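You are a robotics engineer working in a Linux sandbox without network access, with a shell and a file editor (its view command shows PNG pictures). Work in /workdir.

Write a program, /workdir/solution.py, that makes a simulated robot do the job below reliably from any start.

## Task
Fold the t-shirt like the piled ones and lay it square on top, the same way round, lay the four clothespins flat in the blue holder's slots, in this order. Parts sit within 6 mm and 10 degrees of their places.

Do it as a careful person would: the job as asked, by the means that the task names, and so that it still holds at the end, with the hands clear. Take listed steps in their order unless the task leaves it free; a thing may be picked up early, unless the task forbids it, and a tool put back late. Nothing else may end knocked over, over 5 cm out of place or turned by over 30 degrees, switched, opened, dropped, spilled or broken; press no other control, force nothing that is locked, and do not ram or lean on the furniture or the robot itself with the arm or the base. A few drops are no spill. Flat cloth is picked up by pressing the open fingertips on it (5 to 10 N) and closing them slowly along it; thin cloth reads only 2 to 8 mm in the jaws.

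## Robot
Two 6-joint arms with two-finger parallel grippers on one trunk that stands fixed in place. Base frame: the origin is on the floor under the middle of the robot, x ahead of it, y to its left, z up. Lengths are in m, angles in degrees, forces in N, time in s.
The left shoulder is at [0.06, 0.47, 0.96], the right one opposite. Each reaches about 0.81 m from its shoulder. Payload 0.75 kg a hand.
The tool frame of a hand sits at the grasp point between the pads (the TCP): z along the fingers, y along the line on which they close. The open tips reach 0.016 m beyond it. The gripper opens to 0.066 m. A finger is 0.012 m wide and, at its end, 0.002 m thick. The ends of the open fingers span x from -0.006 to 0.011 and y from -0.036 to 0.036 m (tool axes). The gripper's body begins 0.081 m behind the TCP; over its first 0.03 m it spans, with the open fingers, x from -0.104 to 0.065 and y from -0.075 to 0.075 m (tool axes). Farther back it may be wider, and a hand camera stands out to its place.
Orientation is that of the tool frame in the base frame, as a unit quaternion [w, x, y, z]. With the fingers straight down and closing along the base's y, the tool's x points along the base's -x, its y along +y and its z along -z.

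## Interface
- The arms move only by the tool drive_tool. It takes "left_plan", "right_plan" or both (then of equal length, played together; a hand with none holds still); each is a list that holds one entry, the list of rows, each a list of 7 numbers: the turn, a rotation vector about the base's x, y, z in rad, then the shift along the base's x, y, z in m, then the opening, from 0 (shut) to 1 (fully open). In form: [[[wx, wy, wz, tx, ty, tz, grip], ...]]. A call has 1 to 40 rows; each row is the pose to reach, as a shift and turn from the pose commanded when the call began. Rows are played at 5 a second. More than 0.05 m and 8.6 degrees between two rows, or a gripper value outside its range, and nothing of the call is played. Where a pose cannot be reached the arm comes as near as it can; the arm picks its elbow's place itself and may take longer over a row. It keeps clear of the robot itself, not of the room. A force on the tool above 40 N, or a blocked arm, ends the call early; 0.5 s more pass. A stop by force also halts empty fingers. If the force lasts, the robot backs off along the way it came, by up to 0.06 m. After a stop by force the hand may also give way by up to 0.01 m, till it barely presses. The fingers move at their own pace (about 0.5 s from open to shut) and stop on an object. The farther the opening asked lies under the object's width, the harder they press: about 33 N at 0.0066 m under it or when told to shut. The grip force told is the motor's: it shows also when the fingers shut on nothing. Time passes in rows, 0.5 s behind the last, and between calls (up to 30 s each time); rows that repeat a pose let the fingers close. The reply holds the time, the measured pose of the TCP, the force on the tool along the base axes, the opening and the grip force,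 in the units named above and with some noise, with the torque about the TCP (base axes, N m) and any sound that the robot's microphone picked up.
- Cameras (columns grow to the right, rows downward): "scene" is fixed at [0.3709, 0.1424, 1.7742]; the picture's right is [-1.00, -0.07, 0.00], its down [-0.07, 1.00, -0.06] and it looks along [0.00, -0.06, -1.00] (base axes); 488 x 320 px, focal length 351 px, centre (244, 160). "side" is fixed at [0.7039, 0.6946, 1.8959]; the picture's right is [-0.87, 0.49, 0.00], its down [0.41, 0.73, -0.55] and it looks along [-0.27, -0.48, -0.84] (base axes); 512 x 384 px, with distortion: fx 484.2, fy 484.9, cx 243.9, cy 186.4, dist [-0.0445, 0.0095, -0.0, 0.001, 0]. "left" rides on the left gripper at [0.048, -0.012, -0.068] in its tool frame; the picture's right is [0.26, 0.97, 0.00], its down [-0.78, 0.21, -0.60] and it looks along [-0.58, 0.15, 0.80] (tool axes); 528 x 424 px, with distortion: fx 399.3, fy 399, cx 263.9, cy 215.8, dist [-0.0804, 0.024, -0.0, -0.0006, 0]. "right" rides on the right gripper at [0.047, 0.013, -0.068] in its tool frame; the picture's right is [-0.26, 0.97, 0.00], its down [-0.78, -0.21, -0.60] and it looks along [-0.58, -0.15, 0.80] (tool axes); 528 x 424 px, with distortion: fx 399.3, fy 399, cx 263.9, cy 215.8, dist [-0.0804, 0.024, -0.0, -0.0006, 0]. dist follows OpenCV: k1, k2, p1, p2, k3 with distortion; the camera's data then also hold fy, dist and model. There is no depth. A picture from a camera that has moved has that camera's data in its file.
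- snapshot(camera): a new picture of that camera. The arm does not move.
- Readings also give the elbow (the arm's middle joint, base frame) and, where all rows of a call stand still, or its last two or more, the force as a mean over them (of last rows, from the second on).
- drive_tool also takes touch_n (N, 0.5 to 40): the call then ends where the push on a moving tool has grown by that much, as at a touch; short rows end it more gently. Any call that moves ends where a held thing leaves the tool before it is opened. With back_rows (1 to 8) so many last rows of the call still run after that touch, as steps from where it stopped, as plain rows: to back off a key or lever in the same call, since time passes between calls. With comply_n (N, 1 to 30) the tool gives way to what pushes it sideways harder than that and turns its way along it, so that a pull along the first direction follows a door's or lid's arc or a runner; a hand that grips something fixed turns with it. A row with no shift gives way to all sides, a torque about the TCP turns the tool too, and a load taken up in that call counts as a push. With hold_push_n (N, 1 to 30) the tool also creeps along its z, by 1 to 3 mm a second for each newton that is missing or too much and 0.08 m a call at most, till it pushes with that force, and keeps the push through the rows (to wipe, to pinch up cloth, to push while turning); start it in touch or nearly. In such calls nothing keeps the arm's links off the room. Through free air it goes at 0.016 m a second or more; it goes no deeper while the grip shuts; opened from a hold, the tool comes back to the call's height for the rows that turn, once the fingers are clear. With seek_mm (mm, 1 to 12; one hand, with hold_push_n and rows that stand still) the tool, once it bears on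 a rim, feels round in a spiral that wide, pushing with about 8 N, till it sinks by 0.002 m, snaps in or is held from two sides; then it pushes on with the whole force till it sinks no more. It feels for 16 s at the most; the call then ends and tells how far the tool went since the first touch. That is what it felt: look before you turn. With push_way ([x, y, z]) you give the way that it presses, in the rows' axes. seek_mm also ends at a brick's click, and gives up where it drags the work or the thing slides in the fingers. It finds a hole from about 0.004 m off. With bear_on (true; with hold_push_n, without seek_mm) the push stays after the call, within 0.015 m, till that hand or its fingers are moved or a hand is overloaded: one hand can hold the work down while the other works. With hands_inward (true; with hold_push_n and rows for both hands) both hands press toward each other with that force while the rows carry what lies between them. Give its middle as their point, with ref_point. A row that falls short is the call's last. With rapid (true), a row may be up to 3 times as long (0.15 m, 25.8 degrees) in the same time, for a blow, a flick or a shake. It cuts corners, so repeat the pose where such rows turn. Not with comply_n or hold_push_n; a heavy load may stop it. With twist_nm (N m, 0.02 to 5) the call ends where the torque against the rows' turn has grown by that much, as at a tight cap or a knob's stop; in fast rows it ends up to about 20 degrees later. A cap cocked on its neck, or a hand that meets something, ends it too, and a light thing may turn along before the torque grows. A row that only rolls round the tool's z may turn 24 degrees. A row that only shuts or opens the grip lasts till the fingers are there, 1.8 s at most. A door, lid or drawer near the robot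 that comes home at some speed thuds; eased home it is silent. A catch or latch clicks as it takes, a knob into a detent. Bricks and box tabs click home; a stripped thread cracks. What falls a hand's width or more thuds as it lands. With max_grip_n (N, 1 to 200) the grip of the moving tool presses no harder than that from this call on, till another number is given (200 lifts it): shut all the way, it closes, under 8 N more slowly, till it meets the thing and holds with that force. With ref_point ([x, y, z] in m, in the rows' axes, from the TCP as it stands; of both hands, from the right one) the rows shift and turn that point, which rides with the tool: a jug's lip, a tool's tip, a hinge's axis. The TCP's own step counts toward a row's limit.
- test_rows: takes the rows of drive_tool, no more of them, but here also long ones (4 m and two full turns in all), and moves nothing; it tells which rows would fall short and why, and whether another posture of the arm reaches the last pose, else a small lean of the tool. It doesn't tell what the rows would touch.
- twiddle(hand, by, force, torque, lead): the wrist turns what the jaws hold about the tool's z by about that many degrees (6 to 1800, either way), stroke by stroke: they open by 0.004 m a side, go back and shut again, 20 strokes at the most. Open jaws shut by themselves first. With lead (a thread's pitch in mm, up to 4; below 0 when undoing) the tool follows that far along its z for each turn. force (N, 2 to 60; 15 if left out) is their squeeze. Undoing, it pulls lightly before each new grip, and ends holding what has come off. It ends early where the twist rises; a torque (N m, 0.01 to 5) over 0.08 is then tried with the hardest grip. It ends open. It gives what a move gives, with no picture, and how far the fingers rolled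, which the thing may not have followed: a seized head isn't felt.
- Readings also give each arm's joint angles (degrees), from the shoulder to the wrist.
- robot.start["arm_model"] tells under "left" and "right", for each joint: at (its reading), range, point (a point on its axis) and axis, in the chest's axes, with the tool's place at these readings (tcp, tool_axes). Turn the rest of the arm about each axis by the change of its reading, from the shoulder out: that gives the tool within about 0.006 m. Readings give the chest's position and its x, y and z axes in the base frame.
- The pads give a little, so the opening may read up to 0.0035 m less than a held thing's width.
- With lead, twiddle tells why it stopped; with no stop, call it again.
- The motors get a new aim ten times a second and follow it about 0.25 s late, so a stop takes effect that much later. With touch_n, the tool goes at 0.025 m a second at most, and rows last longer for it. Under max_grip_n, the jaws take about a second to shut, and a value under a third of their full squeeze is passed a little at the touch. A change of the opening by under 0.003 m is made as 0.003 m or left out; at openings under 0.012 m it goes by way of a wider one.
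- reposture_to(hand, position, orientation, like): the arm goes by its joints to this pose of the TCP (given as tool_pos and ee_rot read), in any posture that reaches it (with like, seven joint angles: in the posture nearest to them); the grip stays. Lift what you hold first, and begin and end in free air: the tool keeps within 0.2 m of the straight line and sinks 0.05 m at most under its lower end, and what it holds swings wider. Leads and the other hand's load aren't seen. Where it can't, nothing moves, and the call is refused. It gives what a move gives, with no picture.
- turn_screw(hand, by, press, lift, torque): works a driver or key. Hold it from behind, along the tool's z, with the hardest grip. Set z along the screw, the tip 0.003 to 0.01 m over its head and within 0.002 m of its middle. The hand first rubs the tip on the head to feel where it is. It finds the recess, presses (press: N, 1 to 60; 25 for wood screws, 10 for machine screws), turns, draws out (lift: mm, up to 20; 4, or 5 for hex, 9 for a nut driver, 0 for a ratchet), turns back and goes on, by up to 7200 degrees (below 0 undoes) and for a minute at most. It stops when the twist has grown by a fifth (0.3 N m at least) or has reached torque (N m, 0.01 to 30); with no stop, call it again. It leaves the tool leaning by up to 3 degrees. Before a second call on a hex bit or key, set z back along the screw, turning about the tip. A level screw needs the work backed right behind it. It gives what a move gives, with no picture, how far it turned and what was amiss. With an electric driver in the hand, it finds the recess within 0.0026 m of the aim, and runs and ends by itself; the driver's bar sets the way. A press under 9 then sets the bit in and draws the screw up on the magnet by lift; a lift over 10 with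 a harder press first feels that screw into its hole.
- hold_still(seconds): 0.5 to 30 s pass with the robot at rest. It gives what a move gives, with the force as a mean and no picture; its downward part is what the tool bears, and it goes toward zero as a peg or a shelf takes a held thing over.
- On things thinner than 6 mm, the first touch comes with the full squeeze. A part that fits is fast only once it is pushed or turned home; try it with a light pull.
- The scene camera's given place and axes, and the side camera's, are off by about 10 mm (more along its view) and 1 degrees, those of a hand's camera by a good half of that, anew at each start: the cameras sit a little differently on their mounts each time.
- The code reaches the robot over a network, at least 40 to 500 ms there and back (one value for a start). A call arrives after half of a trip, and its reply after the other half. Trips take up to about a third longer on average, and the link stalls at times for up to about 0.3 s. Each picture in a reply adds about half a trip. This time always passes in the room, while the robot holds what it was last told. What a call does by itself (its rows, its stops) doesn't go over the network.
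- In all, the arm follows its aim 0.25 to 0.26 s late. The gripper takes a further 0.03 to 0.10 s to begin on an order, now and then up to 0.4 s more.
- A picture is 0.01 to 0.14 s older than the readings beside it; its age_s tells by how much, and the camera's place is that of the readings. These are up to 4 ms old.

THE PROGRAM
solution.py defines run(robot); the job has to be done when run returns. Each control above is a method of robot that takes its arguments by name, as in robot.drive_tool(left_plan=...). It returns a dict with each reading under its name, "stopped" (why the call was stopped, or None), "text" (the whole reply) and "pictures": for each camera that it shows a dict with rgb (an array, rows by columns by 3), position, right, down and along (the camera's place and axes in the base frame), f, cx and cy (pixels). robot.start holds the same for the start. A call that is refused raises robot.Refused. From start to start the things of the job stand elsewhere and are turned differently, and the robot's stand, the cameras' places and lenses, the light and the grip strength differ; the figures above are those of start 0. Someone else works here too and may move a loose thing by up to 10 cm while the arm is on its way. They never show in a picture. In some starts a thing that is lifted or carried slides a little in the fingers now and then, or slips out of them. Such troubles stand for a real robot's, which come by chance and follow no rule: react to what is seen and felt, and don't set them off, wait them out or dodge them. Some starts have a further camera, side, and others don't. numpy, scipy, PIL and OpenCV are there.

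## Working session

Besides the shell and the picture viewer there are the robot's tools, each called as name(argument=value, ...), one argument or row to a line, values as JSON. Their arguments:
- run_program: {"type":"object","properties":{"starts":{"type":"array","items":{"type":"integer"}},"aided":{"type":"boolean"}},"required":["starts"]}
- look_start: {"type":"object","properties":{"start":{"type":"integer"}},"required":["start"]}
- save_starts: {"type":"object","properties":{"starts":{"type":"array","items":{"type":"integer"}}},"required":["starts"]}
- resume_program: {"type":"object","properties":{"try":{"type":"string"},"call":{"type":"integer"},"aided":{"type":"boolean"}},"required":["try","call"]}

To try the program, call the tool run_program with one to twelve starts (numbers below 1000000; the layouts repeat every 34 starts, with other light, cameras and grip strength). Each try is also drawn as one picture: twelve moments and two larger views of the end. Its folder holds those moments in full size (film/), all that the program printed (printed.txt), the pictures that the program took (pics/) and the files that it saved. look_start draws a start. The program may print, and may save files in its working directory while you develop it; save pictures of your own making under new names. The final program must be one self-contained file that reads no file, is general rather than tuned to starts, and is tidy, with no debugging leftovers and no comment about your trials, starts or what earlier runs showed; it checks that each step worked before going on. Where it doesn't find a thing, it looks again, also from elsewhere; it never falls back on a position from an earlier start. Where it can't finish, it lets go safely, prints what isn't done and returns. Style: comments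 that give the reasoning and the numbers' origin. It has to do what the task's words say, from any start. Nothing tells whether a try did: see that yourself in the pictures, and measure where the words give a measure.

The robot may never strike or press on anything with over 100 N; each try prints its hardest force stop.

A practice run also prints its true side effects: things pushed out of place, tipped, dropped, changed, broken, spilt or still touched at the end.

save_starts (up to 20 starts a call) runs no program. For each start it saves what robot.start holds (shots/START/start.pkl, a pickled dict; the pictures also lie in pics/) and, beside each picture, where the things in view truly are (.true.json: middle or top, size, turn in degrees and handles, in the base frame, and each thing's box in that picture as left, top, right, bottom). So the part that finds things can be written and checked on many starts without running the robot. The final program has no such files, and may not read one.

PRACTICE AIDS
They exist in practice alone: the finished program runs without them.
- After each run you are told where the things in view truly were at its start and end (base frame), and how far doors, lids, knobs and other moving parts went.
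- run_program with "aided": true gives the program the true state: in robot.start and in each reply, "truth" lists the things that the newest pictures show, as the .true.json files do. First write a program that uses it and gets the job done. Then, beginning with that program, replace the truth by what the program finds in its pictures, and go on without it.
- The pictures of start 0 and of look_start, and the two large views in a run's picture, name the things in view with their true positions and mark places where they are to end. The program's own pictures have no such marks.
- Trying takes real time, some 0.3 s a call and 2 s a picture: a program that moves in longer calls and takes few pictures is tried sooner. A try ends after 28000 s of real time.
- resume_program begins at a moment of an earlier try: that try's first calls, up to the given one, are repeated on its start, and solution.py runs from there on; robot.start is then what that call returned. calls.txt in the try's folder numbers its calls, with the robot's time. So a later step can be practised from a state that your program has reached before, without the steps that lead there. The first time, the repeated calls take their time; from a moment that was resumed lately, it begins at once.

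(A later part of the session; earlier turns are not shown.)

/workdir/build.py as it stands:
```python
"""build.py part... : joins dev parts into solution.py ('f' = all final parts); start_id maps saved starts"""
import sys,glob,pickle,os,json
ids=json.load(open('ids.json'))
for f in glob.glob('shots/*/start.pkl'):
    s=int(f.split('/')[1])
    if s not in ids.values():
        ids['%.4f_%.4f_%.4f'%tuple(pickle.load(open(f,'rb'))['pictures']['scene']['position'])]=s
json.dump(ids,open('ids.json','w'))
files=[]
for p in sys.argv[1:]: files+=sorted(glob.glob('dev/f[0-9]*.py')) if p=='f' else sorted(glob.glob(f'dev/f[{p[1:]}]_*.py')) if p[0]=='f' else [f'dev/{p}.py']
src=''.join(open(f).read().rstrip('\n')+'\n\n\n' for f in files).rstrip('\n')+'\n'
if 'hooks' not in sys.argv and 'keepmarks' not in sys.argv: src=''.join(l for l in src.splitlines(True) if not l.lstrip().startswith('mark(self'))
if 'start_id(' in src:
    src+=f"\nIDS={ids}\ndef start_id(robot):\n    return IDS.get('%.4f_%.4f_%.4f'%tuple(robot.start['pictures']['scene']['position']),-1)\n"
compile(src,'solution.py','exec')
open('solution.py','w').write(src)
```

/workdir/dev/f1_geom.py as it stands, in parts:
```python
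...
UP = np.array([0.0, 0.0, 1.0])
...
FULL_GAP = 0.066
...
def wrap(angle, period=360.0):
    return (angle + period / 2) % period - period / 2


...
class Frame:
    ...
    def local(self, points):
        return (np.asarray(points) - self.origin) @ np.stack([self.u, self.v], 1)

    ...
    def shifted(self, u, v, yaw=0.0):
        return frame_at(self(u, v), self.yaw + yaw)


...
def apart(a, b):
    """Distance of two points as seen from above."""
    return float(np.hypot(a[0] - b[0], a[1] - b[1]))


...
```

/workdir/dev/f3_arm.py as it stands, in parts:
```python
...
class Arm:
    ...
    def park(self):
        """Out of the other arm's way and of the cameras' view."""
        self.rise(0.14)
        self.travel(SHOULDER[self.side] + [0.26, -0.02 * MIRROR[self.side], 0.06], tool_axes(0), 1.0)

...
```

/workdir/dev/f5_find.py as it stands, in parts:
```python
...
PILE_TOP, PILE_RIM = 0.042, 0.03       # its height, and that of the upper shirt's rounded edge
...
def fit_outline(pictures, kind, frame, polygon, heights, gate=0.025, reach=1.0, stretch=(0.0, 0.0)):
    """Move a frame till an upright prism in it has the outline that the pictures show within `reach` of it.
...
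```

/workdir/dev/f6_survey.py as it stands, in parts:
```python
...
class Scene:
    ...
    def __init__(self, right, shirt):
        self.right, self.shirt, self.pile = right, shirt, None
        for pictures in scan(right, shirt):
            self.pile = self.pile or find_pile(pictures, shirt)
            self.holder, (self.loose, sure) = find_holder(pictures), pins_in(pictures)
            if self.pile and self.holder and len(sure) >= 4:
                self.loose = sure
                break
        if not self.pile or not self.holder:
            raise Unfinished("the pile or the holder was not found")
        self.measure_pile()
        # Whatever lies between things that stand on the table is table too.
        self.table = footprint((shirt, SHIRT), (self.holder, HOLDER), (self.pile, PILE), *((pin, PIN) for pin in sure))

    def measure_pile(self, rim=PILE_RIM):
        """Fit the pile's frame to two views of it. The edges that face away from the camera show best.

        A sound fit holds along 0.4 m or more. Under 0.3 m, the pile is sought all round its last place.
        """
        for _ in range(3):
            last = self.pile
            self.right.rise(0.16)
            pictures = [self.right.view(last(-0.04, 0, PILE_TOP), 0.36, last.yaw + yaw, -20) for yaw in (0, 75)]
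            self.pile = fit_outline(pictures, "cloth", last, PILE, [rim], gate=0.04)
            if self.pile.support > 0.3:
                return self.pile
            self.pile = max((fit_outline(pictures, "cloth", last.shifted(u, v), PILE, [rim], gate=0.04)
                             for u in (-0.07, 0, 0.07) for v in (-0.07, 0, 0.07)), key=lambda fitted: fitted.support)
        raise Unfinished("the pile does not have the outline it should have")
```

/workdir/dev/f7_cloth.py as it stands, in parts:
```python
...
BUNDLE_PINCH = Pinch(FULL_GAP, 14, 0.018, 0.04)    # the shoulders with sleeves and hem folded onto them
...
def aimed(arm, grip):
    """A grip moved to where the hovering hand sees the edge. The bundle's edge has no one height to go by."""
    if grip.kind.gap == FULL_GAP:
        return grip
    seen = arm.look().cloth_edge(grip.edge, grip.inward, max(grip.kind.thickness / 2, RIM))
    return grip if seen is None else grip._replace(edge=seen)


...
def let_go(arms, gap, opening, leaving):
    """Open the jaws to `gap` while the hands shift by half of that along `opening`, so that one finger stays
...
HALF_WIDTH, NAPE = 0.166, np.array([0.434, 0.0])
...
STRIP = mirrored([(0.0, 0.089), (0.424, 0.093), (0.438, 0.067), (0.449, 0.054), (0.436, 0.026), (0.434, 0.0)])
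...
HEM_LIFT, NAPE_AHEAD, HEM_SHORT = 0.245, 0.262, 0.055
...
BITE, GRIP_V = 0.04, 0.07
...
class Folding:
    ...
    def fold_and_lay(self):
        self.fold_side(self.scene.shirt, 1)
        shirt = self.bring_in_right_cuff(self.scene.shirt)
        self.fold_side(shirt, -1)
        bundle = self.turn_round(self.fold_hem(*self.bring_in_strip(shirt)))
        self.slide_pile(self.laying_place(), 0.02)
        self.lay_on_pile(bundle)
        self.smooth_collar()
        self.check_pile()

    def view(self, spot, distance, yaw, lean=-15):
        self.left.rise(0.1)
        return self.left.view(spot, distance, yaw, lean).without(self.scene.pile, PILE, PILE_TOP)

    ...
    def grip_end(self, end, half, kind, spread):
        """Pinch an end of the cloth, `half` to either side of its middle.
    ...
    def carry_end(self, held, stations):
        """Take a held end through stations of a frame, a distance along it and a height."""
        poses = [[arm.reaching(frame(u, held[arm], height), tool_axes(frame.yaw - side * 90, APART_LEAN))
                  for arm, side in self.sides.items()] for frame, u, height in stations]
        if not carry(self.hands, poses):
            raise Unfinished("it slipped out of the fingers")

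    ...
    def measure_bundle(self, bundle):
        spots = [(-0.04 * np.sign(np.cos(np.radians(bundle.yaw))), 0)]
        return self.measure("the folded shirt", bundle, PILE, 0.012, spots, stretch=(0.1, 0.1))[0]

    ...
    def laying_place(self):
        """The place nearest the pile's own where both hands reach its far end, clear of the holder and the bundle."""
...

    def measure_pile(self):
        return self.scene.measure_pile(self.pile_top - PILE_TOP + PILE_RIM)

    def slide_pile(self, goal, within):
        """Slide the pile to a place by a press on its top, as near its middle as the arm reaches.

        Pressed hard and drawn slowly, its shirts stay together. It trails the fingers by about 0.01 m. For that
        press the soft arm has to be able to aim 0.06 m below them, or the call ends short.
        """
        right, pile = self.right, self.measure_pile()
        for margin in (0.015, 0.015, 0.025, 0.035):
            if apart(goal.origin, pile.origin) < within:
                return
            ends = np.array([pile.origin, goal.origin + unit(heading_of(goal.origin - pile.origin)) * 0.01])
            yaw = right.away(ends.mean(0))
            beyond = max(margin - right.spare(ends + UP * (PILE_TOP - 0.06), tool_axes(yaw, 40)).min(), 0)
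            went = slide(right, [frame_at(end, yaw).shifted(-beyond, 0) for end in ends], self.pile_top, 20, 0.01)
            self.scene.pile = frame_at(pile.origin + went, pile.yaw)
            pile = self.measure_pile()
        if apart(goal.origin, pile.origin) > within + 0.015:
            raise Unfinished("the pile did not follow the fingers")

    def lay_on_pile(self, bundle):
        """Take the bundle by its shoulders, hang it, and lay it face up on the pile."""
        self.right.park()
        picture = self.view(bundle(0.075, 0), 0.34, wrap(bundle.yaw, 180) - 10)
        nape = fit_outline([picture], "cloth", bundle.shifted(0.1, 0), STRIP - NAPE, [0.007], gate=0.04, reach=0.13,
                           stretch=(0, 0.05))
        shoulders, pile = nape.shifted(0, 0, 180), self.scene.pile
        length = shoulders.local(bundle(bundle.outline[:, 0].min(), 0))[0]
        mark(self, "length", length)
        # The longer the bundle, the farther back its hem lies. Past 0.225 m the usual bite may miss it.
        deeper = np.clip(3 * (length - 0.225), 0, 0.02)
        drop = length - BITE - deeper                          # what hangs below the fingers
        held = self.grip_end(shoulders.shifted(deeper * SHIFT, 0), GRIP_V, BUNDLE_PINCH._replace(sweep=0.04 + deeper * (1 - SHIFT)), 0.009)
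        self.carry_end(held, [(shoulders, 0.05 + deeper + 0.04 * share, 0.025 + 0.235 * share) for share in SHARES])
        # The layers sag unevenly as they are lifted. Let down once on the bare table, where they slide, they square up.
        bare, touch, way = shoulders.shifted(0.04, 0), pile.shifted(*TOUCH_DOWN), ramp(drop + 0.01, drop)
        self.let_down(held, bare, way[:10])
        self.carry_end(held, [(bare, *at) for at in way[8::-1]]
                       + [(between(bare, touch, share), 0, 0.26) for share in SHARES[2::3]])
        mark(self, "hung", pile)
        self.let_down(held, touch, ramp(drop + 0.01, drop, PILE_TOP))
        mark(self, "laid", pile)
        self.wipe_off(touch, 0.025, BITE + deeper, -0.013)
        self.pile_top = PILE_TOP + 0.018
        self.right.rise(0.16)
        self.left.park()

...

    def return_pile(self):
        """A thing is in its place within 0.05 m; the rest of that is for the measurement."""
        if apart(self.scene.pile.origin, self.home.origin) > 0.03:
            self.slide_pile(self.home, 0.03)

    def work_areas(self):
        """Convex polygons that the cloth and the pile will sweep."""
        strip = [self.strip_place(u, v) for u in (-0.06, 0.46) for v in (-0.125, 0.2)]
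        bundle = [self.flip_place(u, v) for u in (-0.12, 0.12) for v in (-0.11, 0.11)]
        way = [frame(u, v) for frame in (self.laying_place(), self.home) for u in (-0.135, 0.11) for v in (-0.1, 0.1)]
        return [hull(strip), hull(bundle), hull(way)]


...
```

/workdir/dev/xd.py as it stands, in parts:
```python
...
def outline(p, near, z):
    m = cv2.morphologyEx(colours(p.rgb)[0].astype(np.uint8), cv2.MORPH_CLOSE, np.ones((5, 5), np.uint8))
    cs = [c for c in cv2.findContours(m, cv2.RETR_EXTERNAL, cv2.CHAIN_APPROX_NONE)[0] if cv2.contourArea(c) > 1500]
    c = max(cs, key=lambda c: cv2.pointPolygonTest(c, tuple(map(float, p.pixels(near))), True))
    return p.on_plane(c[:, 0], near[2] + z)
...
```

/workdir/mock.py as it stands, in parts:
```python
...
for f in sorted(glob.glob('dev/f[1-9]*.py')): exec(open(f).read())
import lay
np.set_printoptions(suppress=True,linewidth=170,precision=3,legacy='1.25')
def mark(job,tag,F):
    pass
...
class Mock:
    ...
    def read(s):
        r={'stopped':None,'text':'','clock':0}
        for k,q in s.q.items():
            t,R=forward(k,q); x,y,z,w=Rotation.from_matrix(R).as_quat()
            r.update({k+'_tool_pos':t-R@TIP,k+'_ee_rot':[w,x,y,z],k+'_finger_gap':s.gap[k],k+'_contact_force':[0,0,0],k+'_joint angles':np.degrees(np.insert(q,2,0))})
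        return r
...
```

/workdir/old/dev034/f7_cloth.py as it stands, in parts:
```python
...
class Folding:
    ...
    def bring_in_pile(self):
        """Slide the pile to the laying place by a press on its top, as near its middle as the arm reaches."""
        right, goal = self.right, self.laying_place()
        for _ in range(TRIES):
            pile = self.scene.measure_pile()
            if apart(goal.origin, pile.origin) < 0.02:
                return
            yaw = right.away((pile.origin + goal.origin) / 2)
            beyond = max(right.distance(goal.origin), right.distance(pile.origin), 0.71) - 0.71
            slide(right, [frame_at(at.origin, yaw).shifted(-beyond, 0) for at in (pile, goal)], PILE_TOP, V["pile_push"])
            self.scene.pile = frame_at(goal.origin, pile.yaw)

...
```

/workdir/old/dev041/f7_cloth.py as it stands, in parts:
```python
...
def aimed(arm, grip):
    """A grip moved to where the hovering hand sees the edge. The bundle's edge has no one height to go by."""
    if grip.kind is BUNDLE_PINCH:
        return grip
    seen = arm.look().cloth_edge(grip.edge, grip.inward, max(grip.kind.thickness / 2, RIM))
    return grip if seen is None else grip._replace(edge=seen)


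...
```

```bash
cd /workdir
python3 - <<'EOF'
p='dev/f6_survey.py'; s=open(p).read()
s=s.replace("""        self.right, self.shirt, self.pile = right, shirt, None
""","""        self.right, self.shirt, self.pile = right, shirt, None
        self.rims = [PILE_RIM]         # the heights of the edges that make the pile's outline
""")
s=s.replace("def measure_pile(self, rim=PILE_RIM):","def measure_pile(self):").replace("PILE, [rim], gate","PILE, self.rims, gate")
open(p,'w').write(s)
p='dev/f7_cloth.py'; s=open(p).read()
s=s.replace("""    def measure_pile(self):
        return self.scene.measure_pile(self.pile_top - PILE_TOP + PILE_RIM)

""","")
s=s.replace("def slide_pile(self, goal, within):","def slide_pile(self, goal):").replace("self.slide_pile(self.laying_place(), 0.02)","self.slide_pile(self.laying_place())")
s=s.replace("right, pile = self.right, self.measure_pile()","right, pile = self.right, self.scene.measure_pile()").replace("            pile = self.measure_pile()","            pile = self.scene.measure_pile()")
old=s[s.index("        for margin in (0.015, 0.015, 0.025, 0.035):"):s.index("            ends = np.array([pile.origin")]
s=s.replace(old,"""        for within, margin in ((0.015, 0.015), (0.02, 0.015), (0.025, 0.025), (0.03, 0.035)):
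            if apart(goal.origin, pile.origin) < within:
                return
""").replace("> within + 0.015:","> 0.04:")
old=s[s.index("    def return_pile(self):"):s.index("    def work_areas")]
s=s.replace(old,'''    def return_pile(self):
        if apart(self.scene.pile.origin, self.home.origin) > 0.015:
            self.slide_pile(self.home)

''')
old=s[s.index("    def lay_on_pile(self, bundle):"):s.index("        self.carry_end(held, [(shoulders, 0.05")]
new='''    def grip_bundle(self, bundle, half, deeper):
        """Pinch the bundle's shoulders. Returns their frame, the hold, the bite and the length that will hang.

        The longer the bundle, the farther back its hem lies: past 0.225 m, the bite has to go deeper to catch it.
        """
        self.right.park()
        picture = self.view(bundle(0.075, 0), 0.34, wrap(bundle.yaw, 180) - 10)
        shoulders = fit_outline([picture], "cloth", bundle.shifted(0.1, 0), STRIP - NAPE, [0.007], gate=0.04,
                                reach=0.13, stretch=(0, 0.05)).shifted(0, 0, 180)
        length = shoulders.local(bundle(bundle.outline[:, 0].min(), 0))[0]
        mark(self, "length", length)
        deeper += np.clip(3 * (length - LONG), 0, 0.018)
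        held = self.grip_end(shoulders.shifted(deeper, 0), half, BUNDLE_PINCH, 0.009)
        return shoulders, held, BITE + deeper, length - BITE - deeper

    def lay_on_pile(self, bundle):
        """Take the bundle by its shoulders, hang it, and lay it face up on the pile."""
        shoulders, held, bite, drop = self.grip_bundle(bundle, GRIP_V, 0.0)
        if min(arm.gap for arm in self.hands) < THIN:        # all layers read over 6 mm, without the hem under 5 mm
            let_go(self.hands, FULL_GAP, UP / 4 - shoulders.u, [UP * 0.07])        # the pinch's own way back
            self.right.park()
            shoulders, held, bite, drop = self.grip_bundle(self.measure_bundle(bundle), GRIP_V - 0.006, MORE)
        pile = self.scene.pile
'''
s=s.replace(old,new).replace("[(shoulders, 0.05 + deeper + 0.04 * share,","[(shoulders, bite + 0.01 + 0.04 * share,").replace("BITE + deeper, -0.013","bite, -0.013").replace("if grip.kind.gap == FULL_GAP:","if grip.kind is BUNDLE_PINCH:")
s=s.replace("        self.pile_top = PILE_TOP + 0.018\n","        self.pile_top = PILE_TOP + 0.018\n        self.scene.rims.append(self.pile_top - 0.005)\n")
open(p,'w').write(s)
EOF
cat > dev/y6.py <<'EOF'
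PINS = False; LONG = 0.225; THIN = 0.0055; MORE = 0.012
VARIANTS = {s: v for v, ss in ((dict(THIN=0.02), (1, 5, 13)), (dict(THIN=0.02, MORE=0.006), (0, 4)), (dict(HEM_SHORT=0.09, LONG=0.3), (7, 8, 14, 20, 30, 22))) for s in ss}
EOF
python3 build.py f dbg hooks y6; sed -n '/def slide_pile/,/def smooth_collar/p' dev/f7_cloth.py; sed -n 30,200p mock.py
```

```text
    def slide_pile(self, goal):
        """Slide the pile to a place by a press on its top, as near its middle as the arm reaches.

        Pressed hard and drawn slowly, its shirts stay together. It trails the fingers by about 0.01 m. For that
        press the soft arm has to be able to aim 0.06 m below them, or the call ends short.
        """
        right, pile = self.right, self.scene.measure_pile()
        for within, margin in ((0.015, 0.015), (0.02, 0.015), (0.025, 0.025), (0.03, 0.035)):
            if apart(goal.origin, pile.origin) < within:
                return
            ends = np.array([pile.origin, goal.origin + unit(heading_of(goal.origin - pile.origin)) * 0.01])
            yaw = right.away(ends.mean(0))
            beyond = max(margin - right.spare(ends + UP * (PILE_TOP - 0.06), tool_axes(yaw, 40)).min(), 0)
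            went = slide(right, [frame_at(end, yaw).shifted(-beyond, 0) for end in ends], self.pile_top, 20, 0.01)
            self.scene.pile = frame_at(pile.origin + went, pile.yaw)
            pile = self.scene.measure_pile()
        if apart(goal.origin, pile.origin) > 0.04:
            raise Unfinished("the pile did not follow the fingers")

    def grip_bundle(self, bundle, half, deeper):
        """Pinch the bundle's shoulders. Returns their frame, the hold, the bite and the length that will hang.

        The longer the bundle, the farther back its hem lies: past 0.225 m, the bite has to go deeper to catch it.
        """
        self.right.park()
        picture = self.view(bundle(0.075, 0), 0.34, wrap(bundle.yaw, 180) - 10)
        shoulders = fit_outline([picture], "cloth", bundle.shifted(0.1, 0), STRIP - NAPE, [0.007], gate=0.04,
                                reach=0.13, stretch=(0, 0.05)).shifted(0, 0, 180)
        length = shoulders.local(bundle(bundle.outline[:, 0].min(), 0))[0]
        mark(self, "length", length)
        deeper += np.clip(3 * (length - LONG), 0, 0.018)
        held = self.grip_end(shoulders.shifted(deeper, 0), half, BUNDLE_PINCH, 0.009)
        return shoulders, held, BITE + deeper, length - BITE - deeper

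    def lay_on_pile(self, bundle):
        """Take the bundle by its shoulders, hang it, and lay it face up on the pile."""
        shoulders, held, bite, drop = self.grip_bundle(bundle, GRIP_V, 0.0)
        if min(arm.gap for arm in self.hands) < THIN:        # all layers read over 6 mm, without the hem under 5 mm
            let_go(self.hands, FULL_GAP, UP / 4 - shoulders.u, [UP * 0.07])        # the pinch's own way back
            self.right.park()
            shoulders, held, bite, drop = self.grip_bundle(self.measure_bundle(bundle), GRIP_V - 0.006, MORE)
        pile = self.scene.pile
        self.carry_end(held, [(shoulders, bite + 0.01 + 0.04 * share, 0.025 + 0.235 * share) for share in SHARES])
        # The layers sag unevenly as they are lifted. Let down once on the bare table, where they slide, they square up.
        bare, touch, way = shoulders.shifted(0.04, 0), pile.shifted(*TOUCH_DOWN), ramp(drop + 0.01, drop)
        self.let_down(held, bare, way[:10])
        self.carry_end(held, [(bare, *at) for at in way[8::-1]]
                       + [(between(bare, touch, share), 0, 0.26) for share in SHARES[2::3]])
        mark(self, "hung", pile)
        self.let_down(held, touch, ramp(drop + 0.01, drop, PILE_TOP))
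        mark(self, "laid", pile)
        self.wipe_off(touch, 0.025, bite, -0.013)
        self.pile_top = PILE_TOP + 0.018
        self.scene.rims.append(self.pile_top - 0.005)
        self.right.rise(0.16)
        self.left.park()

    def smooth_collar(self):
            for k,rows in plans.items():
                row=rows[i]; prev=rows[i-1] if i else np.zeros(7); assert 0<=row[6]<=1,row
                assert np.linalg.norm(row[3:6]-prev[3:6])<=.05 and np.degrees(np.linalg.norm(rotvec(turn(row[:3])@turn(prev[:3]).T)))<=8.6
                t0,R0=c0[k]; R=turn(row[:3])@R0; t=t0-R0@TIP+row[3:6]+R@TIP; s.cmd[k]=t,R
                g=inverse(k,t,R,s.q[k]); q=np.clip(s.q[k],g-DEAD_BAND,g+DEAD_BAND); step=np.degrees(abs(q-s.q[k]).max()); s.q[k]=q; d=np.degrees(q); t,R=forward(k,q); K=k[0]
                if os.environ.get('QQ')==s.stage and k=='left' and len(plans)==2: print('   ',d.round(),t.round(2),R[:,2].round(2))
                if abs(d[5])>165: s.note(K+'J7',abs(d[5]))
                if d[1]>70: s.note(K+'J2',d[1])
                if abs(d[3])>150: s.note(K+'J5',abs(d[3]))
                if abs(d[4])>110: s.note(K+'J6',abs(d[4]))
                if step>22: s.note(K+'step',step)
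                if np.linalg.norm(t-s.cmd[k][0])>.02: s.note(K+'short',np.linalg.norm(t-s.cmd[k][0])*1000)
                B=t+BODY@R.T; low=B[:,2].min()-TABLE
                if low<.015: s.note(K+'low',-low*1000)
                if t[0]<.255 and t[2]<.9: s.note(K+'near',-t[0]*1000)
                if row[6]<.02 and s.gap[k]>.02 or (row[6]<.02 and s.gap[k]>0.0136):
                    p=nearest(s.pins,t,.012) if s.stage in 'KP' and t[2]<.76 else None
                    if p: s.held=p; s.by=k; s.trace.append(k[0]); s.pins.remove(p); s.rel=(R.T@(p.origin-t),R.T@p.u); s.gap[k]=.0135
                    else: s.gap[k]=.004
                elif row[6]>=.02:
                    s.gap[k]=row[6]*.066
                    if s.held and k==s.by: s.pins.append(frame_at(t+R@s.rel[0],heading_of(R@s.rel[1]))); s.held=None
            (tl,Rl),(tr,Rr)=(forward(k,s.q[k]) for k in('left','right'))
            if np.linalg.norm(tl-tr)<.35:
                G=BODY
                dd=np.linalg.norm((tl+G@Rl.T)[:,None]-(tr+G@Rr.T),axis=-1).min()
                if dd<.03: s.note('hands',-dd*1000)
        if os.environ.get('Q')==s.stage: print(n,*[np.degrees(s.q[k]).round().astype(int) for k in plans],*[forward(k,s.q[k])[0].round(2) for k in plans])
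        return s.read()
    def hold_still(s,seconds): return s.read()
    def snapshot(s,camera):
        s.pics+=1; d=dict(ST['pictures'][camera])
        if camera!='scene':
            t,R=forward(camera,s.q[camera]); A=R@s.mount[camera][1]; d.update(position=t+R@(s.mount[camera][0]-TIP),right=A[:,0],down=A[:,1],along=A[:,2])
        p=Picture(d); im=np.zeros_like(p.rgb)+np.uint8([190,190,140])
        def draw(F,P,h,c):
            pts=np.concatenate([np.linspace(a,b,12) for a,b in zip(P,np.roll(P,-1,0))]); W=F(pts[:,:1],pts[:,1:],h)
            if ((W-p.place)@p.axes[:,2]).min()>.02: cv2.fillPoly(im,[(p.pixels(W)*16).astype(np.int32)],c,cv2.LINE_AA,4)
        draw(*s.cloth,.003,(200,110,40)); draw(s.pile,PILE,.03,(200,110,40))
        for h in(.001,.013): draw(s.holder,HOLDER,h,(40,70,140))
        for q in s.pins: draw(q,PIN,.008 if apart(q.origin,s.holder.origin)>.07 else .014,(190,155,90))
        if camera!='scene':
            m=cv2.erode(finger_mask(p,s.mount[camera],s.gap[camera]).astype(np.uint8),np.ones((9,9),np.uint8)); im[m>0]=20
        d['rgb']=im; s.last=im; return {**s.read(),'pictures':{camera:d}}
def after(cls,name,fn):
    f=getattr(cls,name)
    def g(self,*a):
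        r=f(self,*a); fn(self,*a); return r
    setattr(cls,name,g)
after(Folding,'tuck_side',lambda self,sh,side: setattr(M,'cloth',(M.cloth[0],HALF_FOLDED if side>0 else STRIP)))
_slide=slide
def slide(arm,st,*a):
    went=_slide(arm,st,*a)
    if arm.side=='right': M.pile=frame_at(M.pile.origin+st[-1].origin-st[0].origin,M.pile.yaw); return went
    F,P=M.cloth; F=st[-1].shifted(*st[0].local(F.origin),F.yaw-st[0].yaw)
    if os.environ.get('NOISE'): F=F.shifted(*RNG.normal(0,.006,2),RNG.normal(0,5 if P is PILE else 1))
    M.cloth=F,P
_ce=Folding.carry_end
def ce(self,held,st):
    _ce(self,held,st)
    if M.stage=="H" and len(st)==12: M.cloth=(st[-1][0].shifted(0.262-0.434,0),(STRIP).clip([0.25,-1],1))
Folding.carry_end=ce
_fh=Folding.fold_hem
def fh(self,*a):
    b=_fh(self,*a); M.cloth=(b,PILE); return b
Folding.fold_hem=fh
after(Folding,'lay_on_pile',lambda self,*a: setattr(M,'cloth',(Frame(2,2,0),PILE)))
def staged(cls,name,tag):
    f=getattr(cls,name)
    def g(self,*a):
        M.stage=tag if isinstance(tag,str) else tag(*a); return f(self,*a)
    setattr(cls,name,g)
for n,t in dict(fold_side=lambda s,side:'L' if side>0 else 'R',bring_in_right_cuff='D',bring_in_strip='W',fold_hem='H',turn_round='T',lay_on_pile='Y',return_pile='B').items(): staged(Folding,n,t)
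_mp=Scene.measure_pile
def mp(self,*a):
    if M.stage=='B': M.pile=self.pile; M.trace.append(round(apart(self.pile.origin,M.home.origin)*1000))
    return _mp(self,*a)
Scene.measure_pile=mp
ONSIDE=[int(os.environ.get('ONSIDE',0))]
def pin_shape(*a):
    if M.stage=='P' and M.onside>0 and len(M.pins)-sum(apart(p.origin,M.holder.origin)<.06 for p in M.pins)==1: M.onside-=1; return 0,.016
    return 200e-6,.016
LL=lay.layouts(); RNG=np.random.default_rng(int(os.environ.get('NOISE',0)))
for k in map(int,sys.argv[1:]) if sys.argv[1:] else range(34):
    l=LL[k]
    if l['P'] is None or len(l['pins'])<4 or not l['holder']: print(k,'incomplete'); continue
    M=Mock(l); rd=M.read(); L,R=Arm(M,'left',rd),Arm(M,'right',rd); info=[]
    M.onside=ONSIDE[0]; M.trace=[]; M.home=l['P']
    try:
        if os.environ.get('FULL'):
            S=survey_shirt(M,L,R); M.stage='S'; sc=Scene(R,S)
        else:
            L.mount,R.mount=M.mount['left'],M.mount['right']; sc=Scene.__new__(Scene); vars(sc).update(right=R,shirt=l['S'],pile=l['P'],holder=M.holder,loose=list(M.pins),table=footprint((l['S'],SHIRT),(M.holder,HOLDER),(l['P'],PILE),*((p,PIN) for p in M.pins))); R.park(); L.park()
        F,K=Folding(L,R,sc),Pins(L,R,sc); before=list(M.pins); P=sc.pile
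        M.stage='K'; K.clear_away(F.work_areas()); R.park(); info+=['parked',sum(p not in before for p in M.pins),'in',[round(c*1000) for p in M.pins if (c:=min(signed_distance(np.array([p(u,0)[:2] for u in(-.045,0,.045)]),a).min() for a in F.work_areas()))<0],'y',round(F.strip_place.origin[1],2)]
        if os.environ.get('KONLY'): raise Unfinished
        if os.environ.get('PONLY'): M.cloth=(Frame(2,2,0),PILE); M.stage='P'; K.fill_holder(); R.park(); raise Unfinished('ok')
        if os.environ.get('BONLY'): sc.pile=F.laying_place(); M.cloth=(Frame(2,2,0),PILE)
        else: F.fold_and_lay(); stand_clear([L,R])
        if not os.environ.get('NOB'): F.return_pile()
        if os.environ.get('FULL'): M.stage='P'; K.fill_holder(); R.park()
    except Unfinished as e: info.append(str(e))
    except Exception as e: info.append(traceback.format_exc()[-500:]); cv2.imwrite('pics/a.png',M.last[...,::-1])
    print(k,*info,M.trace,M.calls,M.pics,M.rows,{a+':'+b:round(v) for (a,b),v in M.worst.items()},flush=True)
```

```bash
cd /workdir && sed -i 's/vars(sc).update(right=R,/vars(sc).update(rims=[PILE_RIM],right=R,/; s/^import lay$/import lay\nLONG,THIN,MORE=.225,.0055,.012/' mock.py && (FULL=1 python3 mock.py 3 & FULL=1 python3 mock.py 19; wait) | cut -c1-300
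```

```text
19 parked 2 in [] y 0.16 ['l', 'r', 131, 10, 'r', 'r', 'r', 'r'] 433 101 2497 {'T:lJ6': 112}
3 parked 1 in [] y 0.16 ['r', 115, 9, 'r', 'r', 'r', 'r'] 384 87 2151 {'C:lJ6': 111, 'T:lJ6': 111}
```

run_program(
  starts=[1,5,13,0,4,7,8,14,20,30,22,87],
  aided=true,
)

```text
start 1: the program ran to its end; ended at 578 s after 338 calls; force stops 0; side effects: none; picture: runs/043_start1/film.png
truly, at the start (base frame, m): orange t-shirt middle [0.561, 0.237, 0.742], its own corners (two of the hem, then the upper outer ends) [[0.328, 0.073, 0.742], [0.331, 0.406, 0.742], [0.679, 0.488, 0.743], [0.673, -0.017, 0.743]], the middle of its top edge [0.764, 0.235, 0.742], 100% lying open; blue holder middle [0.384, -0.305, 0.746], turned -81.0 degrees; clothespin middle [0.339, -0.029, 0.748], turned 104.0 degrees; clothespin middle [0.297, -0.139, 0.748], turned -79.0 degrees; clothespin middle [0.369, -0.146, 0.748], turned 60.0 degrees; clothespin middle [0.422, -0.015, 0.748], turned -81.0 degrees; folded orange t-shirt middle [0.612, -0.222, 0.771], turned -100.0 degrees; folded orange t-shirt middle [0.622, -0.224, 0.75], turned -103.0 degrees
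truly, at the end (base frame, m): orange t-shirt middle [0.595, -0.219, 0.795], its own corners (two of the hem, then the upper outer ends) [[0.68, -0.167, 0.812], [0.673, -0.282, 0.796], [0.618, -0.167, 0.795], [0.593, -0.272, 0.792]], the middle of its top edge [0.698, -0.225, 0.797], 26% lying open; blue holder middle [0.384, -0.305, 0.746], turned -81.0 degrees; clothespin middle [0.339, -0.029, 0.748], turned 104.0 degrees; clothespin middle [0.297, -0.139, 0.748], turned -79.0 degrees; clothespin middle [0.339, -0.182, 0.748], turned 88.0 degrees; clothespin middle [0.514, -0.345, 0.748], turned 179.0 degrees

start 5: the program ran to its end; ended at 760 s after 354 calls; force stops 0; side effects: none; picture: runs/043_start5/film.png
truly, at the start (base frame, m): orange t-shirt middle [0.527, 0.249, 0.742], its own corners (two of the hem, then the upper outer ends) [[0.328, 0.045, 0.742], [0.27, 0.373, 0.742], [0.596, 0.518, 0.743], [0.684, 0.02, 0.743]], the middle of its top edge [0.727, 0.284, 0.742], 100% lying open; blue holder middle [0.29, -0.233, 0.746], turned -84.0 degrees; clothespin middle [0.252, -0.077, 0.748], turned 89.0 degrees; clothespin middle [0.294, -0.081, 0.748], turned -91.0 degrees; clothespin middle [0.455, -0.009, 0.748], turned 78.0 degrees; clothespin middle [0.369, 0.004, 0.748], turned -123.0 degrees; folded orange t-shirt middle [0.587, -0.187, 0.771], turned -95.0 degrees; folded orange t-shirt middle [0.597, -0.189, 0.75], turned -98.0 degrees
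truly, at the end (base frame, m): orange t-shirt middle [0.548, -0.184, 0.795], its own corners (two of the hem, then the upper outer ends) [[0.571, -0.098, 0.797], [0.683, -0.198, 0.794], [0.528, -0.192, 0.816], [0.558, -0.206, 0.789]], the middle of its top edge [0.548, -0.258, 0.808], 29% lying open; blue holder middle [0.29, -0.233, 0.746], turned -84.0 degrees; clothespin middle [0.252, -0.077, 0.748], turned 89.0 degrees; clothespin middle [0.294, -0.081, 0.748], turned -91.0 degrees; clothespin middle [0.27, -0.009, 0.748], turned 1.0 degrees; clothespin middle [0.333, -0.061, 0.748], turned -89.0 degrees; mustard pot middle [0.297, 0.629, 0.757], turned 90.0 degrees; salt pot middle [0.332, 0.684, 0.768], turned 90.0 degrees; pepper pot middle [0.257, 0.684, 0.768], turned 90.0 degrees; egg spoon middle [0.295, 0.735, 0.748], turned -88.0 degrees; egg spoon middle [0.295, 0.784, 0.748], turned -92.0 degrees
The shirt is not folded onto the pile: a part of it lies beside the pile

start 13: the program ran to its end; ended at 555 s after 338 calls; force stops 0; side effects: none; picture: runs/043_start13/film.png
truly, at the start (base frame, m): orange t-shirt middle [0.523, 0.341, 0.742], its own corners (two of the hem, then the upper outer ends) [[0.304, 0.158, 0.742], [0.28, 0.49, 0.742], [0.619, 0.601, 0.743], [0.656, 0.097, 0.743]], the middle of its top edge [0.725, 0.356, 0.742], 100% lying open; blue holder middle [0.387, -0.207, 0.746], turned -80.0 degrees; clothespin middle [0.309, -0.103, 0.748], turned 175.0 degrees; clothespin middle [0.34, -0.002, 0.748], turned -93.0 degrees; clothespin middle [0.39, -0.031, 0.748], turned 102.0 degrees; clothespin middle [0.412, 0.081, 0.748], turned 58.0 degrees; folded orange t-shirt middle [0.621, -0.102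, 0.771], turned -95.0 degrees; folded orange t-shirt middle [0.631, -0.104, 0.75], turned -98.0 degrees
truly, at the end (base frame, m): orange t-shirt middle [0.616, -0.099, 0.793], its own corners (two of the hem, then the upper outer ends) [[0.712, -0.079, 0.791], [0.705, -0.123, 0.79], [0.643, -0.045, 0.795], [0.644, -0.158, 0.791]], the middle of its top edge [0.722, -0.111, 0.787], 26% lying open; blue holder middle [0.387, -0.207, 0.746], turned -80.0 degrees; clothespin middle [0.309, -0.103, 0.748], turned 175.0 degrees; clothespin middle [0.329, -0.06, 0.748], turned 178.0 degrees; clothespin middle [0.39, -0.031, 0.748], turned 102.0 degrees; clothespin middle [0.272, -0.017, 0.748], turned -179.0 degrees; mustard pot middle [0.347, 0.679, 0.757], turned 90.0 degrees; pepper pot middle [0.307, 0.734, 0.768], turned 90.0 degrees; salt pot middle [0.382, 0.734, 0.768], turned 90.0 degrees; egg spoon middle [0.344, 0.786, 0.748], turned -88.0 degrees; egg spoon middle [0.344, 0.834, 0.748], turned -92.0 degrees

start 0: the program ran to its end; ended at 566 s after 335 calls; force stops 0; side effects: none; picture: runs/043_start0/film.png
truly, at the start (base frame, m): orange t-shirt middle [0.581, 0.391, 0.742], its own corners (two of the hem, then the upper outer ends) [[0.353, 0.22, 0.742], [0.346, 0.553, 0.742], [0.691, 0.646, 0.743], [0.701, 0.141, 0.743]], the middle of its top edge [0.784, 0.395, 0.742], 100% lying open; blue holder middle [0.405, -0.156, 0.746], turned -85.0 degrees; clothespin middle [0.363, -0.016, 0.748], turned 87.0 degrees; clothespin middle [0.309, -0.093, 0.748], turned 89.0 degrees; clothespin middle [0.469, -0.035, 0.748], turned 138.0 degrees; clothespin middle [0.467, 0.111, 0.748], turned -178.0 degrees; folded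 orange t-shirt middle [0.677, -0.062, 0.771], turned -59.0 degrees; folded orange t-shirt middle [0.682, -0.057, 0.75], turned -61.0 degrees
truly, at the end (base frame, m): orange t-shirt middle [0.676, -0.057, 0.793], its own corners (two of the hem, then the upper outer ends) [[0.747, 0.045, 0.798], [0.772, -0.062, 0.794], [0.626, -0.021, 0.796], [0.725, -0.081, 0.791]], the middle of its top edge [0.757, -0.008, 0.787], 27% lying open; blue holder middle [0.405, -0.156, 0.746], turned -85.0 degrees; clothespin middle [0.363, -0.016, 0.748], turned 87.0 degrees; clothespin middle [0.309, -0.093, 0.748], turned 89.0 degrees; clothespin middle [0.482, -0.008, 0.748], turned -180.0 degrees; clothespin middle [0.405, -0.026, 0.748], turned 88.0 degrees

start 4: the program ran to its end; ended at 709 s after 366 calls; force stops 0; side effects: none; picture: runs/043_start4/film.png
truly, at the start (base frame, m): orange t-shirt middle [0.58, 0.223, 0.742], its own corners (two of the hem, then the upper outer ends) [[0.338, 0.072, 0.742], [0.36, 0.404, 0.742], [0.711, 0.467, 0.743], [0.678, -0.037, 0.743]], the middle of its top edge [0.782, 0.209, 0.742], 100% lying open; blue holder middle [0.375, -0.303, 0.746], turned -95.0 degrees; clothespin middle [0.343, -0.095, 0.748], turned 103.0 degrees; clothespin middle [0.403, -0.045, 0.748], turned -66.0 degrees; clothespin middle [0.42, -0.161, 0.748], turned -99.0 degrees; clothespin middle [0.466, -0.215, 0.748], turned -87.0 degrees; folded orange t-shirt middle [0.614, -0.224, 0.771], turned -90.0 degrees; folded orange t-shirt middle [0.624, -0.221, 0.75], turned -92.0 degrees
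truly, at the end (base frame, m): orange t-shirt middle [0.593, -0.226, 0.795], its own corners (two of the hem, then the upper outer ends) [[0.689, -0.199, 0.791], [0.674, -0.282, 0.798], [0.599, -0.164, 0.795], [0.599, -0.284, 0.796]], the middle of its top edge [0.697, -0.213, 0.791], 26% lying open; blue holder middle [0.375, -0.303, 0.746], turned -95.0 degrees; clothespin middle [0.343, -0.095, 0.748], turned 103.0 degrees; clothespin middle [0.342, 0.0, 0.748], turned 179.0 degrees; clothespin middle [0.324, -0.203, 0.748], turned 179.0 degrees; clothespin middle [0.515, -0.351, 0.748], turned 180.0 degrees; mustard pot middle [0.397, 0.579, 0.757], turned 90.0 degrees; pepper pot middle [0.357, 0.634, 0.768], turned 90.0 degrees; salt pot middle [0.432, 0.634, 0.768], turned 90.0 degrees; egg spoon middle [0.395, 0.685, 0.748], turned -88.0 degrees; egg spoon middle [0.395, 0.734, 0.748], turned -92.0 degrees; egg cup middle [0.359, 0.797, 0.758], turned 90.0 degrees; egg cup middle [0.431, 0.797, 0.758], turned 90.0 degrees

start 7: the program ran to its end; ended at 625 s after 316 calls; force stops 0; side effects: none; picture: runs/043_start7/film.png
truly, at the start (base frame, m): orange t-shirt middle [0.591, 0.224, 0.742], its own corners (two of the hem, then the upper outer ends) [[0.344, 0.081, 0.742], [0.377, 0.413, 0.742], [0.73, 0.464, 0.743], [0.681, -0.038, 0.743]], the middle of its top edge [0.793, 0.205, 0.742], 100% lying open; blue holder middle [0.397, -0.291, 0.746], turned -90.0 degrees; clothespin middle [0.339, -0.139, 0.748], turned -91.0 degrees; clothespin middle [0.411, -0.025, 0.748], turned -121.0 degrees; clothespin middle [0.502, -0.282, 0.748], turned -96.0 degrees; clothespin middle [0.492, -0.131, 0.748], turned -128.0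 degrees; folded orange t-shirt middle [0.732, -0.201, 0.771], turned -84.0 degrees
truly, at the end (base frame, m): orange t-shirt middle [0.701, -0.179, 0.794], its own corners (two of the hem, then the upper outer ends) [[0.802, -0.136, 0.786], [0.592, -0.111, 0.742], [0.736, -0.128, 0.806], [0.705, -0.167, 0.782]], the middle of its top edge [0.833, -0.171, 0.783], 29% lying open; blue holder middle [0.397, -0.291, 0.746], turned -90.0 degrees; clothespin middle [0.339, -0.139, 0.748], turned -91.0 degrees; clothespin middle [0.411, -0.025, 0.748], turned -121.0 degrees; clothespin middle [0.502, -0.282, 0.748], turned -96.0 degrees; clothespin middle [0.386, -0.163, 0.748], turned -90.0 degrees; salt pot middle [0.432, 0.634, 0.768], turned 90.0 degrees; egg spoon middle [0.395, 0.685, 0.748], turned -88.0 degrees; egg spoon middle [0.395, 0.734, 0.748], turned -92.0 degrees; egg cup middle [0.359, 0.797, 0.758], turned 90.0 degrees; egg cup middle [0.431, 0.797, 0.758], turned 90.0 degrees

start 8: the program ran to its end; ended at 620 s after 310 calls; force stops 0; side effects: none; picture: runs/043_start8/film.png
truly, at the start (base frame, m): orange t-shirt middle [0.529, 0.226, 0.742], its own corners (two of the hem, then the upper outer ends) [[0.289, 0.071, 0.742], [0.306, 0.404, 0.742], [0.656, 0.472, 0.743], [0.631, -0.032, 0.743]], the middle of its top edge [0.732, 0.216, 0.742], 100% lying open; blue holder middle [0.374, -0.328, 0.746], turned 3.0 degrees; clothespin middle [0.285, -0.097, 0.748], turned -122.0 degrees; clothespin middle [0.346, -0.082, 0.748], turned -99.0 degrees; clothespin middle [0.37, -0.189, 0.748], turned 106.0 degrees; clothespin middle [0.428, -0.154, 0.748], turned -96.0 degrees; folded orange t-shirt middle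 [0.666, -0.239, 0.771], turned -80.0 degrees; folded orange t-shirt middle [0.677, -0.228, 0.75], turned -83.0 degrees
truly, at the end (base frame, m): orange t-shirt middle [0.633, -0.221, 0.791], its own corners (two of the hem, then the upper outer ends) [[0.728, -0.144, 0.786], [0.516, -0.119, 0.742], [0.68, -0.221, 0.791], [0.653, -0.237, 0.783]], the middle of its top edge [0.771, -0.264, 0.781], 32% lying open; blue holder middle [0.374, -0.328, 0.746], turned 3.0 degrees; clothespin middle [0.285, -0.097, 0.748], turned -122.0 degrees; clothespin middle [0.346, -0.082, 0.748], turned -99.0 degrees; clothespin middle [0.37, -0.189, 0.748], turned 106.0 degrees; clothespin middle [0.319, -0.188, 0.748], turned -90.0 degrees; mustard pot middle [0.347, 0.579, 0.757], turned 90.0 degrees; pepper pot middle [0.307, 0.634, 0.768], turned 90.0 degrees; salt pot middle [0.382, 0.634, 0.768], turned 90.0 degrees; egg spoon middle [0.344, 0.686, 0.748], turned -88.0 degrees; egg spoon middle [0.344, 0.734, 0.748], turned -92.0 degrees; breakfast tray middle [0.547, 0.784, 0.751], turned -90.0 degrees
The shirt is not folded onto the pile: a part of it lies beside the pile

start 14: the program ran to its end; ended at 629 s after 359 calls; force stops 0; side effects: none; picture: runs/043_start14/film.png
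truly, at the start (base frame, m): orange t-shirt middle [0.564, 0.273, 0.742], its own corners (two of the hem, then the upper outer ends) [[0.327, 0.114, 0.742], [0.338, 0.447, 0.742], [0.687, 0.522, 0.743], [0.671, 0.017, 0.743]], the middle of its top edge [0.767, 0.267, 0.742], 100% lying open; blue holder middle [0.413, -0.245, 0.746], turned -123.0 degrees; clothespin middle [0.351, -0.078, 0.748], turned 95.0 degrees; clothespin middle [0.399, -0.089, 0.748], turned -82.0 degrees; clothespin middle [0.445, -0.081, 0.748], turned 91.0 degrees; clothespin middle [0.537, 0.023, 0.748], turned -107.0 degrees; folded orange t-shirt middle [0.653, -0.185, 0.771], turned -95.0 degrees
truly, at the end (base frame, m): orange t-shirt middle [0.653, -0.175, 0.794], its own corners (two of the hem, then the upper outer ends) [[0.746, -0.159, 0.791], [0.711, -0.252, 0.791], [0.696, -0.122, 0.8], [0.66, -0.229, 0.79]], the middle of its top edge [0.767, -0.185, 0.778], 29% lying open; blue holder middle [0.413, -0.245, 0.746], turned -123.0 degrees; clothespin middle [0.351, -0.078, 0.748], turned 95.0 degrees; clothespin middle [0.399, -0.089, 0.748], turned -82.0 degrees; clothespin middle [0.34, -0.184, 0.748], turned 89.0 degrees; clothespin middle [0.338, -0.01, 0.748], turned -1.0 degrees; mustard pot middle [0.397, 0.629, 0.757], turned 90.0 degrees; pepper pot middle [0.357, 0.684, 0.768], turned 90.0 degrees; salt pot middle [0.432, 0.684, 0.768], turned 90.0 degrees

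start 20: the program ran to its end; ended at 604 s after 321 calls; force stops 0; side effects: none; picture: runs/043_start20/film.png
truly, at the start (base frame, m): orange t-shirt middle [0.504, 0.249, 0.742], its own corners (two of the hem, then the upper outer ends) [[0.267, 0.091, 0.742], [0.278, 0.423, 0.742], [0.627, 0.497, 0.743], [0.61, -0.007, 0.743]], the middle of its top edge [0.707, 0.242, 0.742], 100% lying open; blue holder middle [0.377, -0.292, 0.746], turned 170.0 degrees; clothespin middle [0.29, -0.132, 0.748], turned 73.0 degrees; clothespin middle [0.353, -0.052, 0.748], turned -90.0 degrees; clothespin middle [0.44, -0.036, 0.748], turned -56.0 degrees; clothespin middle [0.533, -0.085, 0.748], turned 155.0 degrees; folded orange t-shirt middle [0.587, -0.249, 0.771], turned -89.0 degrees; folded orange t-shirt middle [0.597, -0.245, 0.75], turned -91.0 degrees
truly, at the end (base frame, m): orange t-shirt middle [0.567, -0.235, 0.795], its own corners (two of the hem, then the upper outer ends) [[0.651, -0.209, 0.79], [0.639, -0.274, 0.793], [0.584, -0.177, 0.796], [0.593, -0.289, 0.793]], the middle of its top edge [0.67, -0.242, 0.789], 25% lying open; blue holder middle [0.377, -0.292, 0.746], turned 170.0 degrees; clothespin middle [0.29, -0.132, 0.748], turned 73.0 degrees; clothespin middle [0.353, -0.052, 0.748], turned -90.0 degrees; clothespin middle [0.334, -0.159, 0.748], turned -92.0 degrees; clothespin middle [0.279, -0.042, 0.748], turned 179.0 degrees; mustard pot middle [0.347, 0.579, 0.757], turned 90.0 degrees; salt pot middle [0.382, 0.634, 0.768], turned 90.0 degrees; egg spoon middle [0.344, 0.734, 0.748], turned -92.0 degrees; egg cup middle [0.309, 0.797, 0.758], turned 90.0 degrees; egg cup middle [0.381, 0.797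, 0.758], turned 90.0 degrees; folded orange t-shirt middle [0.583, -0.237, 0.771], turned -89.0 degrees; breakfast tray middle [0.547, 0.784, 0.751], turned -90.0 degrees

start 30: the program ran to its end; ended at 490 s after 292 calls; force stops 0; side effects: none; picture: runs/043_start30/film.png
truly, at the start (base frame, m): orange t-shirt middle [0.497, 0.295, 0.742], its own corners (two of the hem, then the upper outer ends) [[0.271, 0.121, 0.742], [0.26, 0.454, 0.742], [0.603, 0.552, 0.743], [0.621, 0.047, 0.743]], the middle of its top edge [0.7, 0.303, 0.742], 100% lying open; blue holder middle [0.283, -0.248, 0.746], turned 13.0 degrees; clothespin middle [0.373, -0.021, 0.748], turned 61.0 degrees; clothespin middle [0.281, -0.11, 0.748], turned -83.0 degrees; clothespin middle [0.265, -0.026, 0.748], turned 180.0 degrees; clothespin middle [0.377, -0.097, 0.748], turned 11.0 degrees; folded orange t-shirt middle [0.59, -0.137, 0.771], turned -105.0 degrees; folded orange t-shirt middle [0.599, -0.137, 0.75], turned -108.0 degrees
truly, at the end (base frame, m): orange t-shirt middle [0.575, -0.122, 0.793], its own corners (two of the hem, then the upper outer ends) [[0.672, -0.088, 0.793], [0.654, -0.178, 0.791], [0.593, -0.065, 0.796], [0.594, -0.175, 0.79]], the middle of its top edge [0.683, -0.128, 0.785], 27% lying open; blue holder middle [0.283, -0.248, 0.746], turned 13.0 degrees; clothespin middle [0.373, -0.021, 0.748], turned 61.0 degrees; clothespin middle [0.281, -0.11, 0.748], turned -83.0 degrees; clothespin middle [0.265, -0.026, 0.748], turned 180.0 degrees; clothespin middle [0.423, -0.268, 0.748], turned 1.0 degrees

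start 22: the program ran to its end; ended at 644 s after 388 calls; force stops 0; side effects: none; picture: runs/043_start22/film.png
truly, at the start (base frame, m): orange t-shirt middle [0.628, 0.284, 0.742], its own corners (two of the hem, then the upper outer ends) [[0.398, 0.116, 0.742], [0.395, 0.449, 0.742], [0.741, 0.537, 0.743], [0.745, 0.033, 0.743]], the middle of its top edge [0.831, 0.285, 0.742], 100% lying open; blue holder middle [0.412, -0.26, 0.746], turned -82.0 degrees; clothespin middle [0.439, -0.009, 0.748], turned -18.0 degrees; clothespin middle [0.336, -0.019, 0.748], turned 60.0 degrees; clothespin middle [0.432, -0.123, 0.748], turned 104.0 degrees; clothespin middle [0.486, -0.112, 0.748], turned -107.0 degrees; folded orange t-shirt middle [0.644, -0.201, 0.771], turned -88.0 degrees; folded orange t-shirt middle [0.654, -0.196, 0.75], turned -91.0 degrees
truly, at the end (base frame, m): orange t-shirt middle [0.617, -0.177, 0.798], its own corners (two of the hem, then the upper outer ends) [[0.708, -0.129, 0.794], [0.573, -0.18, 0.783], [0.675, -0.176, 0.796], [0.611, -0.177, 0.783]], the middle of its top edge [0.726, -0.198, 0.783], 25% lying open; blue holder middle [0.412, -0.26, 0.746], turned -82.0 degrees; clothespin middle [0.335, -0.12, 0.748], turned 90.0 degrees; clothespin middle [0.336, -0.019, 0.748], turned 60.0 degrees; clothespin middle [0.394, -0.035, 0.748], turned 94.0 degrees; clothespin middle [0.374, -0.135, 0.748], turned -90.0 degrees; mustard pot middle [0.397, 0.629, 0.757], turned 90.0 degrees; pepper pot middle [0.357, 0.684, 0.768], turned 90.0 degrees; salt pot middle [0.432, 0.684, 0.768], turned 90.0 degrees; egg spoon middle [0.395, 0.735, 0.748], turned -88.0 degrees; egg spoon middle [0.395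, 0.784, 0.748], turned -92.0 degrees

start 87: the program ran to its end; ended at 708 s after 347 calls; force stops 0; side effects: none; picture: runs/043_start87/film.png
truly, at the start (base frame, m): orange t-shirt middle [0.6, 0.253, 0.742], its own corners (two of the hem, then the upper outer ends) [[0.363, 0.094, 0.742], [0.374, 0.427, 0.742], [0.723, 0.501, 0.743], [0.707, -0.003, 0.743]], the middle of its top edge [0.803, 0.246, 0.742], 100% lying open; blue holder middle [0.422, -0.239, 0.746], turned 174.0 degrees; clothespin middle [0.353, -0.036, 0.748], turned 86.0 degrees; clothespin middle [0.393, -0.117, 0.748], turned -94.0 degrees; clothespin middle [0.451, -0.062, 0.748], turned 96.0 degrees; clothespin middle [0.524, 0.023, 0.748], turned -106.0 degrees; folded orange t-shirt middle [0.689, -0.172, 0.771], turned -67.0 degrees; folded orange t-shirt middle [0.696, -0.164, 0.75], turned -69.0 degrees
truly, at the end (base frame, m): orange t-shirt middle [0.676, -0.181, 0.796], its own corners (two of the hem, then the upper outer ends) [[0.755, -0.124, 0.792], [0.795, -0.188, 0.797], [0.658, -0.15, 0.794], [0.686, -0.221, 0.802]], the middle of its top edge [0.769, -0.154, 0.788], 26% lying open; blue holder middle [0.422, -0.239, 0.746], turned 174.0 degrees; clothespin middle [0.353, -0.036, 0.748], turned 86.0 degrees; clothespin middle [0.393, -0.117, 0.748], turned -94.0 degrees; clothespin middle [0.43, -0.07, 0.748], turned 90.0 degrees; clothespin middle [0.461, 0.013, 0.748], turned 1.0 degrees; mustard pot middle [0.397, 0.629, 0.757], turned 90.0 degrees; pepper pot middle [0.357, 0.684, 0.768], turned 90.0 degrees; salt pot middle [0.432, 0.684, 0.768], turned 90.0 degrees; egg spoon middle [0.395, 0.735, 0.748], turned -88.0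 degrees; egg spoon middle [0.395, 0.784, 0.748], turned -92.0 degrees
```

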